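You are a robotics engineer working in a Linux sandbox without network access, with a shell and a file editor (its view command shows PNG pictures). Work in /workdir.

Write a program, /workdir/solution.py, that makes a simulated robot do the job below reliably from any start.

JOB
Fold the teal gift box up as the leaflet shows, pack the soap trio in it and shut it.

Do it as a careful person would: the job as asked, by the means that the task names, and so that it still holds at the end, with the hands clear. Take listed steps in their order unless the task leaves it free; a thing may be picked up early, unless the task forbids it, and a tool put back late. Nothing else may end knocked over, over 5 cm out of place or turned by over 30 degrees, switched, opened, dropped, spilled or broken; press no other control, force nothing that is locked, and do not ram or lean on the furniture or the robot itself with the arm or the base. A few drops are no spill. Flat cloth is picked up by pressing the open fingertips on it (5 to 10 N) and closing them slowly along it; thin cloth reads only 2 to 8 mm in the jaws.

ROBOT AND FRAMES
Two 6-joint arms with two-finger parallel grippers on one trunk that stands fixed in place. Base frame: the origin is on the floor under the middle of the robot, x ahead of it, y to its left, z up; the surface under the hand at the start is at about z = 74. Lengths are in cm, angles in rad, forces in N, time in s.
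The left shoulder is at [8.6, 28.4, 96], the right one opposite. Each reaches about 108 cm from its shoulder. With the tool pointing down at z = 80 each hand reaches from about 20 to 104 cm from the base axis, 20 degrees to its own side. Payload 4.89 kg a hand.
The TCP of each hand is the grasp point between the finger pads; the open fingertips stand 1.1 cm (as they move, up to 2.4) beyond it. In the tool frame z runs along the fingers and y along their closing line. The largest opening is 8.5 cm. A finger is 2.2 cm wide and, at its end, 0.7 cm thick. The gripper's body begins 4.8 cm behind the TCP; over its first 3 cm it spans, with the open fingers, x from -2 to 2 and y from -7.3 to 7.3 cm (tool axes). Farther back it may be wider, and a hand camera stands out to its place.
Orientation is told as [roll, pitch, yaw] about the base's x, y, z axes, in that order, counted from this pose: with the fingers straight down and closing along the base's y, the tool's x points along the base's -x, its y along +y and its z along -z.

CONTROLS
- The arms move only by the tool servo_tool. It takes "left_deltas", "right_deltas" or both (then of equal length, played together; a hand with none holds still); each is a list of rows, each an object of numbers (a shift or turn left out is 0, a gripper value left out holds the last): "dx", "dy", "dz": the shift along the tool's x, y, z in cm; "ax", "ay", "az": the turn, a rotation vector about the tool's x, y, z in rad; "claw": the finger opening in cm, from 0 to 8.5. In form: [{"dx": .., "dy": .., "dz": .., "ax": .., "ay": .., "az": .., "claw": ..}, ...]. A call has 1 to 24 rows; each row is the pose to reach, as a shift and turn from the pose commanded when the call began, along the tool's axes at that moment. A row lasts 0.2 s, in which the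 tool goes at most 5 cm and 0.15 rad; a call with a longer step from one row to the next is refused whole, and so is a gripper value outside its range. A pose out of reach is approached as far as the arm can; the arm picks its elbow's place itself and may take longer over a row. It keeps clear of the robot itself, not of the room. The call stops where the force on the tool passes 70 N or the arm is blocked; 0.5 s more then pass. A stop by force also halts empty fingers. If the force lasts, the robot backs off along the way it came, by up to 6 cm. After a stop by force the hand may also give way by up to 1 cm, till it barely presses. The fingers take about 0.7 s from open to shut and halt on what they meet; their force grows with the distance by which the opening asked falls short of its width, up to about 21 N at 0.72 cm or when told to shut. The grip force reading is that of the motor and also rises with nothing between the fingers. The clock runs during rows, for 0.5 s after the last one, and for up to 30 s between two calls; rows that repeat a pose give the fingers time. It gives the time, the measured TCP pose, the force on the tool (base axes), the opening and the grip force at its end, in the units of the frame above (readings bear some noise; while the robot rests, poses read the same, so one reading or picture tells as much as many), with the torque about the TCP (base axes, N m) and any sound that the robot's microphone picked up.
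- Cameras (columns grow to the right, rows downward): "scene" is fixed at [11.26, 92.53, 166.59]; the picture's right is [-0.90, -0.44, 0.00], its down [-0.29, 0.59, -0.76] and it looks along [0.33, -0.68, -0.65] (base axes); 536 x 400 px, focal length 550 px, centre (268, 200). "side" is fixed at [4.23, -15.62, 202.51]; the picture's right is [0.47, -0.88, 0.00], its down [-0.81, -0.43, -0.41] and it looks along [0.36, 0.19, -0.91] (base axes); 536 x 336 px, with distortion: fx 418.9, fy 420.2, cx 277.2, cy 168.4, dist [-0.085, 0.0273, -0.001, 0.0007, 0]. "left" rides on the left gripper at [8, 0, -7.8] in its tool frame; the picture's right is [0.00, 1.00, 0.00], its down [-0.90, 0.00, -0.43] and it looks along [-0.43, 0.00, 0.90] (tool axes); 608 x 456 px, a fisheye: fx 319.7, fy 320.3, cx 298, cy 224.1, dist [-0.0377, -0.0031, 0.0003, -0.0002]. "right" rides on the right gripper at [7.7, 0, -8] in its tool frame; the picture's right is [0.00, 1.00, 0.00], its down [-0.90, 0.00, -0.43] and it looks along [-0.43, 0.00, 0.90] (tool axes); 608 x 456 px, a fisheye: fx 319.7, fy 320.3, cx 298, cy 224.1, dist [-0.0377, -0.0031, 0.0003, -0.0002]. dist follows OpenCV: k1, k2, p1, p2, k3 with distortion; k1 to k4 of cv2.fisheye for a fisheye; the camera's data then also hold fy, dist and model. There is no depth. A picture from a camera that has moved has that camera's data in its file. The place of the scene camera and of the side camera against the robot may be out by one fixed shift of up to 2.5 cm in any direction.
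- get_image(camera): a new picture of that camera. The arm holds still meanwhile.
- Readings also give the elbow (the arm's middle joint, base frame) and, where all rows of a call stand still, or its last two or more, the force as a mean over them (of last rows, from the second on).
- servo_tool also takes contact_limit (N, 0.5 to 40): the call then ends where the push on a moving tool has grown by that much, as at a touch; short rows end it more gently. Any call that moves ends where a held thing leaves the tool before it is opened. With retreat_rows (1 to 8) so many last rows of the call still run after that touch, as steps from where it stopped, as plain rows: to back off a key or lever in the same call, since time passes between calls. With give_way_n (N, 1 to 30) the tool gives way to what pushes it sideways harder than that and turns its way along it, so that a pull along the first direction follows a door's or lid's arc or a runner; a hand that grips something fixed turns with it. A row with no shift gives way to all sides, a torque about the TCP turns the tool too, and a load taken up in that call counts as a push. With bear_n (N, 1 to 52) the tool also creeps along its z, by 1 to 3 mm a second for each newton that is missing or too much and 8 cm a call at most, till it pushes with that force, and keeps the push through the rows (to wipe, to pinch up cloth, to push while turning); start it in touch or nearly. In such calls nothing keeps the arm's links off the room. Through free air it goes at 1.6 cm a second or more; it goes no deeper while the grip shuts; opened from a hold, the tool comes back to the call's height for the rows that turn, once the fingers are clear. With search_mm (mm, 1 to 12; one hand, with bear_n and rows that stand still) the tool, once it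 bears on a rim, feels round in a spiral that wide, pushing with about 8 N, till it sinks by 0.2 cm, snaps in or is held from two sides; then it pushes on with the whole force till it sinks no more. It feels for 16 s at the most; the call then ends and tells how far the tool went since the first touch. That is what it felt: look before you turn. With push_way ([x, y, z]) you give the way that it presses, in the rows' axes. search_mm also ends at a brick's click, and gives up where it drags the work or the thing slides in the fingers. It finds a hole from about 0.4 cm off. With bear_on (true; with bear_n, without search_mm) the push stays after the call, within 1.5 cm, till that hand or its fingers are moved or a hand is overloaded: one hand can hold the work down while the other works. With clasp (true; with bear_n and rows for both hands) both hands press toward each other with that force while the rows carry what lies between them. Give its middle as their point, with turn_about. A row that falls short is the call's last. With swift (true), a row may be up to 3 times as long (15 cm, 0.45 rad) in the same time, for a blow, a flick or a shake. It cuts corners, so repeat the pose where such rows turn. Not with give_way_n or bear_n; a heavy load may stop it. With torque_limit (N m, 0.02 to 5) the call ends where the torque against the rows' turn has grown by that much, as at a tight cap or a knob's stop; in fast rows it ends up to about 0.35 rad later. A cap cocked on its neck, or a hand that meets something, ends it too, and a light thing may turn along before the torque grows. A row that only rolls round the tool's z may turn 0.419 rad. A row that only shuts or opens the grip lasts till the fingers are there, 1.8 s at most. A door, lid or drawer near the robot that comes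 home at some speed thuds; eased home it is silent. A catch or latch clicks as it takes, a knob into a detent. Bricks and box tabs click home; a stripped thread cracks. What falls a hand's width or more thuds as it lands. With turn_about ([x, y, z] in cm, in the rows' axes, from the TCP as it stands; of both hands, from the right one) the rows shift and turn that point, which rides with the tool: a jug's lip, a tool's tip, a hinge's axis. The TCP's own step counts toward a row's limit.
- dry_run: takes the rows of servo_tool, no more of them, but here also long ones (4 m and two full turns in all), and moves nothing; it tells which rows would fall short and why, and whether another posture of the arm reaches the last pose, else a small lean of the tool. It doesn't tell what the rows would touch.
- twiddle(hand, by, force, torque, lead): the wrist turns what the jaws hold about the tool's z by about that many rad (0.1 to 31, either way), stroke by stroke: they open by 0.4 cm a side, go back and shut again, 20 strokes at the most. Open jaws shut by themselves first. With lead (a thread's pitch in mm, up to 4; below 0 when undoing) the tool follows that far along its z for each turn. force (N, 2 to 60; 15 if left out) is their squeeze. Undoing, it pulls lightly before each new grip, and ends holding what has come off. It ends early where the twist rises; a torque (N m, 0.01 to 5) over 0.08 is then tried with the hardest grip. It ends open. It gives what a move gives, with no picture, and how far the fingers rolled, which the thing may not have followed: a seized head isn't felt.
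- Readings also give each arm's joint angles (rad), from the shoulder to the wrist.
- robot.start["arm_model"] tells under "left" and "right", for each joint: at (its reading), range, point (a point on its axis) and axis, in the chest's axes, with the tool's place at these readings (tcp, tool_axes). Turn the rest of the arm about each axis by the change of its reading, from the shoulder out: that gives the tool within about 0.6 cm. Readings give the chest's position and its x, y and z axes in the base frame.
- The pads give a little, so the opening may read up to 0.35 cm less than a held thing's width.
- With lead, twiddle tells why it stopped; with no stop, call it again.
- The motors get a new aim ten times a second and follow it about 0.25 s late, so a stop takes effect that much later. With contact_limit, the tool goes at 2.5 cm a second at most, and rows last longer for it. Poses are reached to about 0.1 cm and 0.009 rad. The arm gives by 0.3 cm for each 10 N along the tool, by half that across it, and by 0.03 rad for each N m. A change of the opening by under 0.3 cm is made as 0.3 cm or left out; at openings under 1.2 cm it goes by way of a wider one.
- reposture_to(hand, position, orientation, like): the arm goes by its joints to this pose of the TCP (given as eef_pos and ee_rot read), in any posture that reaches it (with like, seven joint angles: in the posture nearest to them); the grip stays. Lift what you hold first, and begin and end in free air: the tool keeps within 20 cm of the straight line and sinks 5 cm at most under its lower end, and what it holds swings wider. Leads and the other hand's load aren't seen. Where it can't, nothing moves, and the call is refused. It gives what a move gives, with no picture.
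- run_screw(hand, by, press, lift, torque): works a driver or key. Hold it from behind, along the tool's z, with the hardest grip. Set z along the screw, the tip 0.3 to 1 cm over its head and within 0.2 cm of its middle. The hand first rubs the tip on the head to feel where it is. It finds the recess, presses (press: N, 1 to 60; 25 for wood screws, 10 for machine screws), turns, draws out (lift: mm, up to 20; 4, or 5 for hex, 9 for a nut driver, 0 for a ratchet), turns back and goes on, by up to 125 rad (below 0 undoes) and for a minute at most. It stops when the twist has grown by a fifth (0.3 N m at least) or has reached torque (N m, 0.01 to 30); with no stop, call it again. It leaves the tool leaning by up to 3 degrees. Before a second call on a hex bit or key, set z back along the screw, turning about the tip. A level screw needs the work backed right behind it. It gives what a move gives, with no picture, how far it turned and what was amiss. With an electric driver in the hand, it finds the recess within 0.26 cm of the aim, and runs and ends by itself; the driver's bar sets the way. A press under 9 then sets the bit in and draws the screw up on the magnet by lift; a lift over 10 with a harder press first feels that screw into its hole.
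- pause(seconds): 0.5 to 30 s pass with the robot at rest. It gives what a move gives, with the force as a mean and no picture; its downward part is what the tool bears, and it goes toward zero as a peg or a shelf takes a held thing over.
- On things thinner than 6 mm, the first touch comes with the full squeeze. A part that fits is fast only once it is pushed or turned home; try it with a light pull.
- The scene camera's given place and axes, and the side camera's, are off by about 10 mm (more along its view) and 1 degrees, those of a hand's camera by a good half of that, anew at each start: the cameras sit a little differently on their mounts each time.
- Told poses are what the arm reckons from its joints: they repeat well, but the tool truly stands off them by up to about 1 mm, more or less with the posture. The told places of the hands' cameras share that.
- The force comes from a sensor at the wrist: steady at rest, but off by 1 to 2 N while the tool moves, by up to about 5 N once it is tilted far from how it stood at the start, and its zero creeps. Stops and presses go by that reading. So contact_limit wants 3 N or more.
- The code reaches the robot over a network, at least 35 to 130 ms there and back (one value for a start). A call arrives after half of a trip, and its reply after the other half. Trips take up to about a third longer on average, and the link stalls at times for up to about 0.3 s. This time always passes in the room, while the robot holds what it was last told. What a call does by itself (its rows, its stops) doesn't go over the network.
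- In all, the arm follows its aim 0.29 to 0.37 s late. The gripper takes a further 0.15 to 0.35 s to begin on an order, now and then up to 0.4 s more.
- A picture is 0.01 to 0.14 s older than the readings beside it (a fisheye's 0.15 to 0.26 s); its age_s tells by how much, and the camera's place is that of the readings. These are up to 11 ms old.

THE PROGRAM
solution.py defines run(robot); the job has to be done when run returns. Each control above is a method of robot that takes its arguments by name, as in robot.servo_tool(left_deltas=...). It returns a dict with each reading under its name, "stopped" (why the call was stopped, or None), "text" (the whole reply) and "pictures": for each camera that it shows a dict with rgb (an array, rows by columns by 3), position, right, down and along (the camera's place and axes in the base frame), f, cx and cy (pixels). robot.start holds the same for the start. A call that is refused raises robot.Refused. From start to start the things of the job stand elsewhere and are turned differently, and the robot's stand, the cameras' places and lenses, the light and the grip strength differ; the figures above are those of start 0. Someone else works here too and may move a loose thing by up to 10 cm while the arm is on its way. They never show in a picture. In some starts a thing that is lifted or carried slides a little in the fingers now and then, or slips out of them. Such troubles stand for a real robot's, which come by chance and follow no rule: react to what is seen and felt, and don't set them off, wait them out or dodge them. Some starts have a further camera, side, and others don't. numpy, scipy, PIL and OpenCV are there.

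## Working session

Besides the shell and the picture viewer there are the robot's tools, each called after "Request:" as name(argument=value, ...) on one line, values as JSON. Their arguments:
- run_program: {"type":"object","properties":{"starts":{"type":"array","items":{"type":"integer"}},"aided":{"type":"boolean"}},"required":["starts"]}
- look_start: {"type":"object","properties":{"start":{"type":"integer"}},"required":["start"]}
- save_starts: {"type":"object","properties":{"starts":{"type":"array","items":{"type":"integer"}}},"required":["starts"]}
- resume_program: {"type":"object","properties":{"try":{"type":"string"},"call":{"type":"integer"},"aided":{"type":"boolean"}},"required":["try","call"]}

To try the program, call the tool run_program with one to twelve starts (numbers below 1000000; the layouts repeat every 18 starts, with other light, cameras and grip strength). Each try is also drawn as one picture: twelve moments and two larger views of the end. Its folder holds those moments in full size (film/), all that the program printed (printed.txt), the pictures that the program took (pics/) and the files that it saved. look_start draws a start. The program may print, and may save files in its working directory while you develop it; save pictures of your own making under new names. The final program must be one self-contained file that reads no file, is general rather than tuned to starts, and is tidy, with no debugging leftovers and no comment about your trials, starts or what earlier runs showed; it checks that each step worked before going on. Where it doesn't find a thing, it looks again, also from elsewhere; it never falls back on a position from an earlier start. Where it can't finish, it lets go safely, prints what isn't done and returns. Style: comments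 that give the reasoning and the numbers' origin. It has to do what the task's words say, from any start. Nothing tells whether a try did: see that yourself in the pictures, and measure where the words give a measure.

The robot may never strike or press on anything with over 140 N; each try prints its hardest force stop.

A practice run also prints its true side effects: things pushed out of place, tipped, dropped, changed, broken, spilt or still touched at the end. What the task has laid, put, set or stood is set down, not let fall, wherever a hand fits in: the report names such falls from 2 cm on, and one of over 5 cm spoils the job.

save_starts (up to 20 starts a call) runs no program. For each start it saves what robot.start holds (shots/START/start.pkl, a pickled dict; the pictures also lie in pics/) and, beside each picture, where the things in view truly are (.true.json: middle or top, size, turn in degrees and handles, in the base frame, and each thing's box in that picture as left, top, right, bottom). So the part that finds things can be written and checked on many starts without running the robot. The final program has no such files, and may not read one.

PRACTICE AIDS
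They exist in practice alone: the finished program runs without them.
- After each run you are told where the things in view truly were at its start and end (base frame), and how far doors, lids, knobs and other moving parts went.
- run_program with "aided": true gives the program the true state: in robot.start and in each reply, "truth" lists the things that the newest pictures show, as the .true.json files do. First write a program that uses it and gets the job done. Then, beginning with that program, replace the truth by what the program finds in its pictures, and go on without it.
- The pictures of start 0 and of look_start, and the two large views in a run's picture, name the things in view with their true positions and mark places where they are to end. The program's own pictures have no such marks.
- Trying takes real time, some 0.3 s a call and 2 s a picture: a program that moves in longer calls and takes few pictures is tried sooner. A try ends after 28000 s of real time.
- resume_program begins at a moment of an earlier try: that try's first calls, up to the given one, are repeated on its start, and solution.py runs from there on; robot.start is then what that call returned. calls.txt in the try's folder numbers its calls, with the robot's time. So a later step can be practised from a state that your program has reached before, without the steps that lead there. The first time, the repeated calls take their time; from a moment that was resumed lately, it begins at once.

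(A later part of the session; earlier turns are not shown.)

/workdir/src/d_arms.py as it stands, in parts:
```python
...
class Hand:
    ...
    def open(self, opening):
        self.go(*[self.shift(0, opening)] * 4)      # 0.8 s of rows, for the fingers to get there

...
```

Request:
run_program(starts=[71234,502817,913406,268951])

```text
start 71234: the program ran to its end; ended at 857 s after 442 calls; force stops 0; side effects: none; picture: runs/088_start71234/film.png
truly, at the start (base frame, cm): teal gift box middle [67.3, 10.7, 74.1], turned -133.0 degrees; soap trio middle [62.0, -16.8, 75.4], turned -141.0 degrees; teal gift box inside top [67.6, 10.4, 74.3], turned -133.0 degrees; teal gift box front wall middle [61.3, 16.3, 74.1], turned to 0.0 degrees (shut 90.0, open 0.0); teal gift box right inner wall middle [55.1, -2.4, 74.1], turned to 0.0 degrees (shut 90.0, open 0.0); teal gift box right front ear middle [53.5, 7.8, 74.1], turned to -0.0 degrees (shut 90.0, open 0.0); teal gift box right back ear middle [65.5, -3.3, 74.1], turned to 0.0 degrees (shut 90.0, open 0.0); teal gift box right wall top middle [57.1, -0.3, 74.1], turned to 0.0 degrees (shut 90.0, open 0.0); teal gift box right lid wing middle [72.6, -8.0, 74.1], turned to 0.0 degrees (shut 90.0, open 0.0); teal gift box left front ear middle [69.1, 24.7, 74.1], turned to -0.0 degrees (shut 90.0, open 0.0); teal gift box right outer wall middle [59.2, 1.9, 74.1], turned to -0.0 degrees (shut 90.0, open 0.0); teal gift box left outer wall middle [75.5, 19.5, 74.1], turned to -0.0 degrees (shut 90.0, open 0.0); teal gift box left wall top middle [77.5, 21.7, 74.1], turned to 0.0 degrees (shut 90.0, open 0.0); teal gift box lid middle [79.4, -0.5, 74.1], turned to -0.0 degrees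 (shut 90.0, open 0.0); teal gift box back wall middle [73.4, 5.0, 74.1], turned to -0.0 degrees (shut 90.0, open 0.0); teal gift box left inner wall middle [79.5, 23.8, 74.1], turned to 0.0 degrees (shut 90.0, open 0.0)
truly, at the end (base frame, cm): teal gift box middle [55.4, -2.0, 74.1], turned -93.0 degrees; soap trio middle [55.0, -2.0, 75.7], turned -92.0 degrees; teal gift box inside top [55.7, -2.0, 74.3], turned -93.0 degrees; teal gift box right wall top middle [54.9, -11.0, 79.4], turned to 94.7 degrees (shut 90.0, open 0.0); teal gift box left wall top middle [55.8, 7.0, 79.4], turned to 92.7 degrees (shut 90.0, open 0.0); teal gift box right outer wall middle [54.9, -11.3, 76.8], turned to 89.5 degrees (shut 90.0, open 0.0); teal gift box left outer wall middle [55.8, 7.4, 76.8], turned to 89.5 degrees (shut 90.0, open 0.0); teal gift box right front ear middle [51.7, -10.8, 76.7], turned to 89.5 degrees (shut 90.0, open 0.0); teal gift box left front ear middle [52.6, 7.2, 76.7], turned to 89.5 degrees (shut 90.0, open 0.0); teal gift box right lid wing middle [55.0, -9.9, 77.3], turned to 96.4 degrees (shut 90.0, open 0.0); teal gift box right inner wall middle [54.9, -10.7, 76.8], turned to 85.7 degrees (shut 90.0, open 0.0); teal gift box left inner wall middle [55.8, 6.7, 76.8], turned to 87.7 degrees (shut 90.0, open 0.0); teal gift box left lid wing middle [55.8, 5.9, 77.3], turned to 101.0 degrees (shut 90.0, open 0.0); teal gift box right back ear middle [58.0, -11.1, 76.6], turned to 89.5 degrees (shut 90.0, open 0.0); teal gift box left back ear middle [58.9, 6.9, 76.6], turned to 89.5 degrees (shut 90.0, open 0.0); teal gift box lid middle [55.4, -2.0, 79.2], turned to 91.2 degrees (shut 90.0, open 0.0)
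truly, parts that move: teal gift box front wall turns from 90 (shut) to 0 (open) degrees: 0 at the start, 0 to 152.5 on the way, 89.3 at the end; teal gift box right inner wall turns from 90 (shut) to 0 (open) degrees: 0 at the start, -15.9 to 108.2 on the way, 85.7 at the end; teal gift box right front ear turns from 90 (shut) to 0 (open) degrees: -0 at the start, -51.4 to 155.8 on the way, 89.5 at the end; teal gift box right back ear turns from 90 (shut) to 0 (open) degrees: 0 at the start, -50.1 to 156.3 on the way, 89.5 at the end; teal gift box right wall top turns from 90 (shut) to 0 (open) degrees: 0 at the start, -0.3 to 120.3 on the way, 94.7 at the end; teal gift box right lid wing turns from 90 (shut) to 0 (open) degrees: 0 at the start, 0 to 165.2 on the way, 96.4 at the end; teal gift box left front ear turns from 90 (shut) to 0 (open) degrees: -0 at the start, -51.4 to 154.7 on the way, 89.5 at the end; teal gift box right outer wall turns from 90 (shut) to 0 (open) degrees: -0 at the start, -0.1 to 90.1 on the way, 89.5 at the end
The box is folded, packed and shut.

start 502817: the program ran to its end; ended at 938 s after 480 calls; force stops 0; side effects: none; picture: runs/088_start502817/film.png
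truly, at the start (base frame, cm): teal gift box middle [33.2, 17.2, 74.1], turned -87.0 degrees; soap trio middle [31.6, -17.4, 75.4], turned -171.0 degrees; teal gift box inside top [33.6, 17.2, 74.3], turned -87.0 degrees; teal gift box left lid wing middle [49.2, 28.2, 74.1], turned to 0.0 degrees (shut 90.0, open 0.0); teal gift box left back ear middle [40.7, 29.1, 74.1], turned to 0.0 degrees (shut 90.0, open 0.0); teal gift box right lid wing middle [50.3, 8.0, 74.1], turned to 0.0 degrees (shut 90.0, open 0.0); teal gift box left inner wall middle [32.2, 35.1, 74.1], turned to 0.0 degrees (shut 90.0, open 0.0); leaflet middle [76.7, 8.9, 87.3], turned -91.0 degrees; teal gift box left wall top middle [32.4, 32.1, 74.1], turned to 0.0 degrees (shut 90.0, open 0.0); teal gift box right back ear middle [42.0, 6.2, 74.1], turned to 0.0 degrees (shut 90.0, open 0.0); teal gift box left outer wall middle [32.5, 29.1, 74.1], turned to -0.0 degrees (shut 90.0, open 0.0); teal gift box tuck flap middle [57.4, 18.5, 74.1], turned to -0.0 degrees (shut 90.0, open 0.0); teal gift box right inner wall middle [34.2, -0.7, 74.1], turned to 0.0 degrees (shut 90.0, open 0.0); teal gift box lid middle [49.6, 18.1, 74.1], turned to -0.0 degrees (shut 90.0, open 0.0); teal gift box right wall top middle [34.0, 2.2, 74.1], turned to 0.0 degrees (shut 90.0, open 0.0); teal gift box right outer wall middle [33.9, 5.2, 74.1], turned to -0.0 degrees (shut 90.0, open 0.0)
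truly, at the end (base frame, cm): teal gift box middle [41.4, 0.2, 74.1], turned -90.0 degrees; teal gift box right wall top middle [41.4, -8.8, 79.4], turned to 94.4 degrees (shut 90.0, open 0.0); teal gift box left wall top middle [41.5, 9.2, 79.4], turned to 94.8 degrees (shut 90.0, open 0.0); teal gift box right outer wall middle [41.4, -9.1, 76.8], turned to 89.5 degrees (shut 90.0, open 0.0); teal gift box right front ear middle [38.2, -8.8, 76.7], turned to 89.5 degrees (shut 90.0, open 0.0); teal gift box left outer wall middle [41.5, 9.6, 76.8], turned to 89.5 degrees (shut 90.0, open 0.0); teal gift box left front ear middle [38.3, 9.2, 76.7], turned to 89.5 degrees (shut 90.0, open 0.0); teal gift box right inner wall middle [41.4, -8.5, 76.8], turned to 86.0 degrees (shut 90.0, open 0.0); teal gift box right lid wing middle [41.4, -7.7, 77.3], turned to 98.0 degrees (shut 90.0, open 0.0); teal gift box left inner wall middle [41.5, 8.9, 76.8], turned to 85.5 degrees (shut 90.0, open 0.0); teal gift box left lid wing middle [41.5, 8.1, 77.3], turned to 101.0 degrees (shut 90.0, open 0.0); teal gift box right back ear middle [44.5, -8.8, 76.6], turned to 89.5 degrees (shut 90.0, open 0.0); teal gift box left back ear middle [44.6, 9.2, 76.6], turned to 89.5 degrees (shut 90.0, open 0.0); teal gift box lid middle [41.5, 0.2, 79.2], turned to 91.2 degrees (shut 90.0, open 0.0); teal gift box front wall middle [35.7, 0.3, 76.8], turned to 89.2 degrees (shut 90.0, open 0.0); teal gift box tuck flap middle [36.0, 0.2, 76.7], turned to 88.3 degrees (shut 90.0, open 0.0)
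truly, parts that move: teal gift box left lid wing turns from 90 (shut) to 0 (open) degrees: 0 at the start, 0 to 172 on the way, 101 at the end; teal gift box left back ear turns from 90 (shut) to 0 (open) degrees: 0 at the start, -53.9 to 157 on the way, 89.5 at the end; teal gift box right lid wing turns from 90 (shut) to 0 (open) degrees: 0 at the start, 0 to 167.2 on the way, 98 at the end; teal gift box left inner wall turns from 90 (shut) to 0 (open) degrees: 0 at the start, -14.5 to 108.3 on the way, 85.5 at the end; teal gift box left wall top turns from 90 (shut) to 0 (open) degrees: 0 at the start, -0.4 to 118.6 on the way, 94.8 at the end; teal gift box right back ear turns from 90 (shut) to 0 (open) degrees: 0 at the start, -53.9 to 153.2 on the way, 89.5 at the end; teal gift box left outer wall turns from 90 (shut) to 0 (open) degrees: -0 at the start, -3 to 90.4 on the way, 89.5 at the end; teal gift box tuck flap turns from 90 (shut) to 0 (open) degrees: -0 at the start, -25.9 to 118.7 on the way, 88.3 at the end
pack soap: the soap has slid in the fingers
pack soap: the soap has slid in the fingers
The box is folded, packed and shut.

start 913406: the program ran to its end; ended at 897 s after 468 calls; force stops 1, the hardest at 70 N; side effects: none; picture: runs/088_start913406/film.png
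truly, at the start (base frame, cm): teal gift box middle [42.5, 16.5, 74.1], turned -122.0 degrees; soap trio middle [54.9, -9.7, 75.4], turned -3.0 degrees; teal gift box inside top [42.8, 16.2, 74.3], turned -122.0 degrees; teal gift box right lid wing middle [51.2, -0.9, 74.1], turned to 0.0 degrees (shut 90.0, open 0.0); teal gift box left inner wall middle [52.0, 31.7, 74.1], turned to 0.0 degrees (shut 90.0, open 0.0); teal gift box tuck flap middle [63.0, 3.6, 74.1], turned to -0.0 degrees (shut 90.0, open 0.0); teal gift box left wall top middle [50.4, 29.2, 74.1], turned to 0.0 degrees (shut 90.0, open 0.0); teal gift box lid middle [56.4, 7.7, 74.1], turned to -0.0 degrees (shut 90.0, open 0.0); teal gift box right back ear middle [43.4, 2.4, 74.1], turned to 0.0 degrees (shut 90.0, open 0.0); teal gift box left outer wall middle [48.9, 26.6, 74.1], turned to -0.0 degrees (shut 90.0, open 0.0); teal gift box left back ear middle [55.5, 21.9, 74.1], turned to 0.0 degrees (shut 90.0, open 0.0); teal gift box back wall middle [49.6, 12.0, 74.1], turned to -0.0 degrees (shut 90.0, open 0.0); teal gift box left front ear middle [41.6, 30.5, 74.1], turned to -0.0 degrees (shut 90.0, open 0.0); teal gift box right wall top middle [34.6, 3.7, 74.1], turned to 0.0 degrees (shut 90.0, open 0.0); teal gift box right outer wall middle [36.1, 6.3, 74.1], turned to -0.0 degrees (shut 90.0, open 0.0); teal gift box right inner wall middle [33.0, 1.3, 74.1], turned to 0.0 degrees (shut 90.0, open 0.0)
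truly, at the end (base frame, cm): teal gift box middle [41.6, 0.3, 74.1], turned -89.0 degrees; soap trio middle [41.1, 0.4, 75.7], turned 90.0 degrees; teal gift box inside top [42.0, 0.3, 74.3], turned -89.0 degrees; teal gift box right wall top middle [41.7, -8.7, 79.4], turned to 94.9 degrees (shut 90.0, open 0.0); teal gift box left wall top middle [41.5, 9.4, 79.4], turned to 94.6 degrees (shut 90.0, open 0.0); teal gift box right outer wall middle [41.7, -9.0, 76.8], turned to 89.5 degrees (shut 90.0, open 0.0); teal gift box right front ear middle [38.5, -8.7, 76.7], turned to 89.5 degrees (shut 90.0, open 0.0); teal gift box left outer wall middle [41.5, 9.7, 76.8], turned to 89.5 degrees (shut 90.0, open 0.0); teal gift box left front ear middle [38.3, 9.3, 76.7], turned to 89.5 degrees (shut 90.0, open 0.0); teal gift box right inner wall middle [41.7, -8.4, 76.8], turned to 85.5 degrees (shut 90.0, open 0.0); teal gift box right lid wing middle [41.7, -7.6, 77.3], turned to 98.9 degrees (shut 90.0, open 0.0); teal gift box left inner wall middle [41.5, 9.0, 76.8], turned to 85.1 degrees (shut 90.0, open 0.0); teal gift box left lid wing middle [41.5, 8.2, 77.3], turned to 101.0 degrees (shut 90.0, open 0.0); teal gift box right back ear middle [44.8, -8.6, 76.6], turned to 89.5 degrees (shut 90.0, open 0.0); teal gift box left back ear middle [44.6, 9.4, 76.6], turned to 89.5 degrees (shut 90.0, open 0.0); teal gift box lid middle [41.7, 0.3, 79.2], turned to 91.2 degrees (shut 90.0, open 0.0)
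truly, parts that move: teal gift box right lid wing turns from 90 (shut) to 0 (open) degrees: 0 at the start, 0 to 169.4 on the way, 98.9 at the end; teal gift box left inner wall turns from 90 (shut) to 0 (open) degrees: 0 at the start, -8.7 to 103 on the way, 85.1 at the end; teal gift box tuck flap turns from 90 (shut) to 0 (open) degrees: -0 at the start, -28.1 to 119 on the way, 88.3 at the end; teal gift box left wall top turns from 90 (shut) to 0 (open) degrees: 0 at the start, -0.4 to 112.7 on the way, 94.6 at the end; teal gift box lid turns from 90 (shut) to 0 (open) degrees: -0 at the start, -43.2 to 91.2 on the way, 91.2 at the end; teal gift box right back ear turns from 90 (shut) to 0 (open) degrees: 0 at the start, -54.4 to 157.4 on the way, 89.5 at the end; teal gift box left outer wall turns from 90 (shut) to 0 (open) degrees: -0 at the start, -0.7 to 90.3 on the way, 89.5 at the end; teal gift box left back ear turns from 90 (shut) to 0 (open) degrees: 0 at the start, -54.4 to 156.5 on the way, 89.5 at the end
front wall: stopped in row 3 (left hand): the force on the tool passed its limit at 70 N (the readings are from after the stop); the commanded pose is now the measured one
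The box is folded, packed and shut.

start 268951: the program ran to its end; ended at 895 s after 445 calls; force stops 0; side effects: none; picture: runs/088_start268951/film.png
truly, at the start (base frame, cm): teal gift box middle [38.1, 16.4, 74.1], turned -96.0 degrees; soap trio middle [63.5, -7.1, 75.4], turned -12.0 degrees; teal gift box inside top [38.5, 16.4, 74.3], turned -96.0 degrees; teal gift box right lid wing middle [53.5, 4.6, 74.1], turned to 0.0 degrees (shut 90.0, open 0.0); teal gift box left back ear middle [47.5, 26.9, 74.1], turned to 0.0 degrees (shut 90.0, open 0.0); teal gift box left lid wing middle [55.7, 24.7, 74.1], turned to 0.0 degrees (shut 90.0, open 0.0); teal gift box tuck flap middle [62.2, 13.8, 74.1], turned to -0.0 degrees (shut 90.0, open 0.0); teal gift box left wall top middle [39.7, 31.3, 74.1], turned to 0.0 degrees (shut 90.0, open 0.0); teal gift box left inner wall middle [40.1, 34.2, 74.1], turned to 0.0 degrees (shut 90.0, open 0.0); teal gift box right back ear middle [45.0, 4.1, 74.1], turned to 0.0 degrees (shut 90.0, open 0.0); teal gift box left outer wall middle [39.4, 28.3, 74.1], turned to -0.0 degrees (shut 90.0, open 0.0); teal gift box lid middle [54.5, 14.6, 74.1], turned to -0.0 degrees (shut 90.0, open 0.0); teal gift box back wall middle [46.4, 15.5, 74.1], turned to -0.0 degrees (shut 90.0, open 0.0); leaflet middle [81.5, 21.3, 87.3], turned -78.0 degrees; teal gift box left front ear middle [31.2, 28.7, 74.1], turned to -0.0 degrees (shut 90.0, open 0.0); teal gift box right inner wall middle [36.2, -1.4, 74.1], turned to 0.0 degrees (shut 90.0, open 0.0)
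truly, at the end (base frame, cm): teal gift box middle [43.5, 1.3, 74.1], turned -95.0 degrees; soap trio middle [43.2, 1.5, 75.7], turned 85.0 degrees; teal gift box inside top [43.9, 1.3, 74.3], turned -95.0 degrees; teal gift box right wall top middle [42.7, -7.7, 79.4], turned to 94.6 degrees (shut 90.0, open 0.0); teal gift box left wall top middle [44.3, 10.3, 79.4], turned to 94.8 degrees (shut 90.0, open 0.0); teal gift box right outer wall middle [42.7, -8.0, 76.8], turned to 89.5 degrees (shut 90.0, open 0.0); teal gift box left outer wall middle [44.4, 10.6, 76.8], turned to 89.5 degrees (shut 90.0, open 0.0); teal gift box left front ear middle [41.1, 10.6, 76.7], turned to 89.5 degrees (shut 90.0, open 0.0); teal gift box right lid wing middle [42.8, -6.7, 77.3], turned to 96.5 degrees (shut 90.0, open 0.0); teal gift box right inner wall middle [42.8, -7.4, 76.8], turned to 85.8 degrees (shut 90.0, open 0.0); teal gift box left inner wall middle [44.3, 9.9, 76.8], turned to 85.5 degrees (shut 90.0, open 0.0); teal gift box left lid wing middle [44.2, 9.1, 77.3], turned to 101.0 degrees (shut 90.0, open 0.0); teal gift box right back ear middle [45.9, -8.0, 76.6], turned to 89.5 degrees (shut 90.0, open 0.0); teal gift box left back ear middle [47.5, 10.0, 76.6], turned to 89.5 degrees (shut 90.0, open 0.0); teal gift box lid middle [43.6, 1.3, 79.2], turned to 91.1 degrees (shut 90.0, open 0.0); teal gift box front wall middle [37.9, 1.8, 76.8], turned to 89.2 degrees (shut 90.0, open 0.0)
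truly, parts that move: teal gift box right lid wing turns from 90 (shut) to 0 (open) degrees: 0 at the start, 0 to 165.6 on the way, 96.5 at the end; teal gift box left back ear turns from 90 (shut) to 0 (open) degrees: 0 at the start, -58.7 to 154.4 on the way, 89.5 at the end; teal gift box left lid wing turns from 90 (shut) to 0 (open) degrees: 0 at the start, 0 to 172 on the way, 101 at the end; teal gift box tuck flap turns from 90 (shut) to 0 (open) degrees: -0 at the start, -28.1 to 119 on the way, 88.4 at the end; teal gift box left wall top turns from 90 (shut) to 0 (open) degrees: 0 at the start, -0.4 to 119.2 on the way, 94.8 at the end; teal gift box left inner wall turns from 90 (shut) to 0 (open) degrees: 0 at the start, -15.1 to 106.6 on the way, 85.5 at the end; teal gift box right back ear turns from 90 (shut) to 0 (open) degrees: 0 at the start, -58.7 to 154.9 on the way, 89.5 at the end; teal gift box left outer wall turns from 90 (shut) to 0 (open) degrees: -0 at the start, -1 to 90.4 on the way, 89.5 at the end
The box is folded, packed and shut.
```

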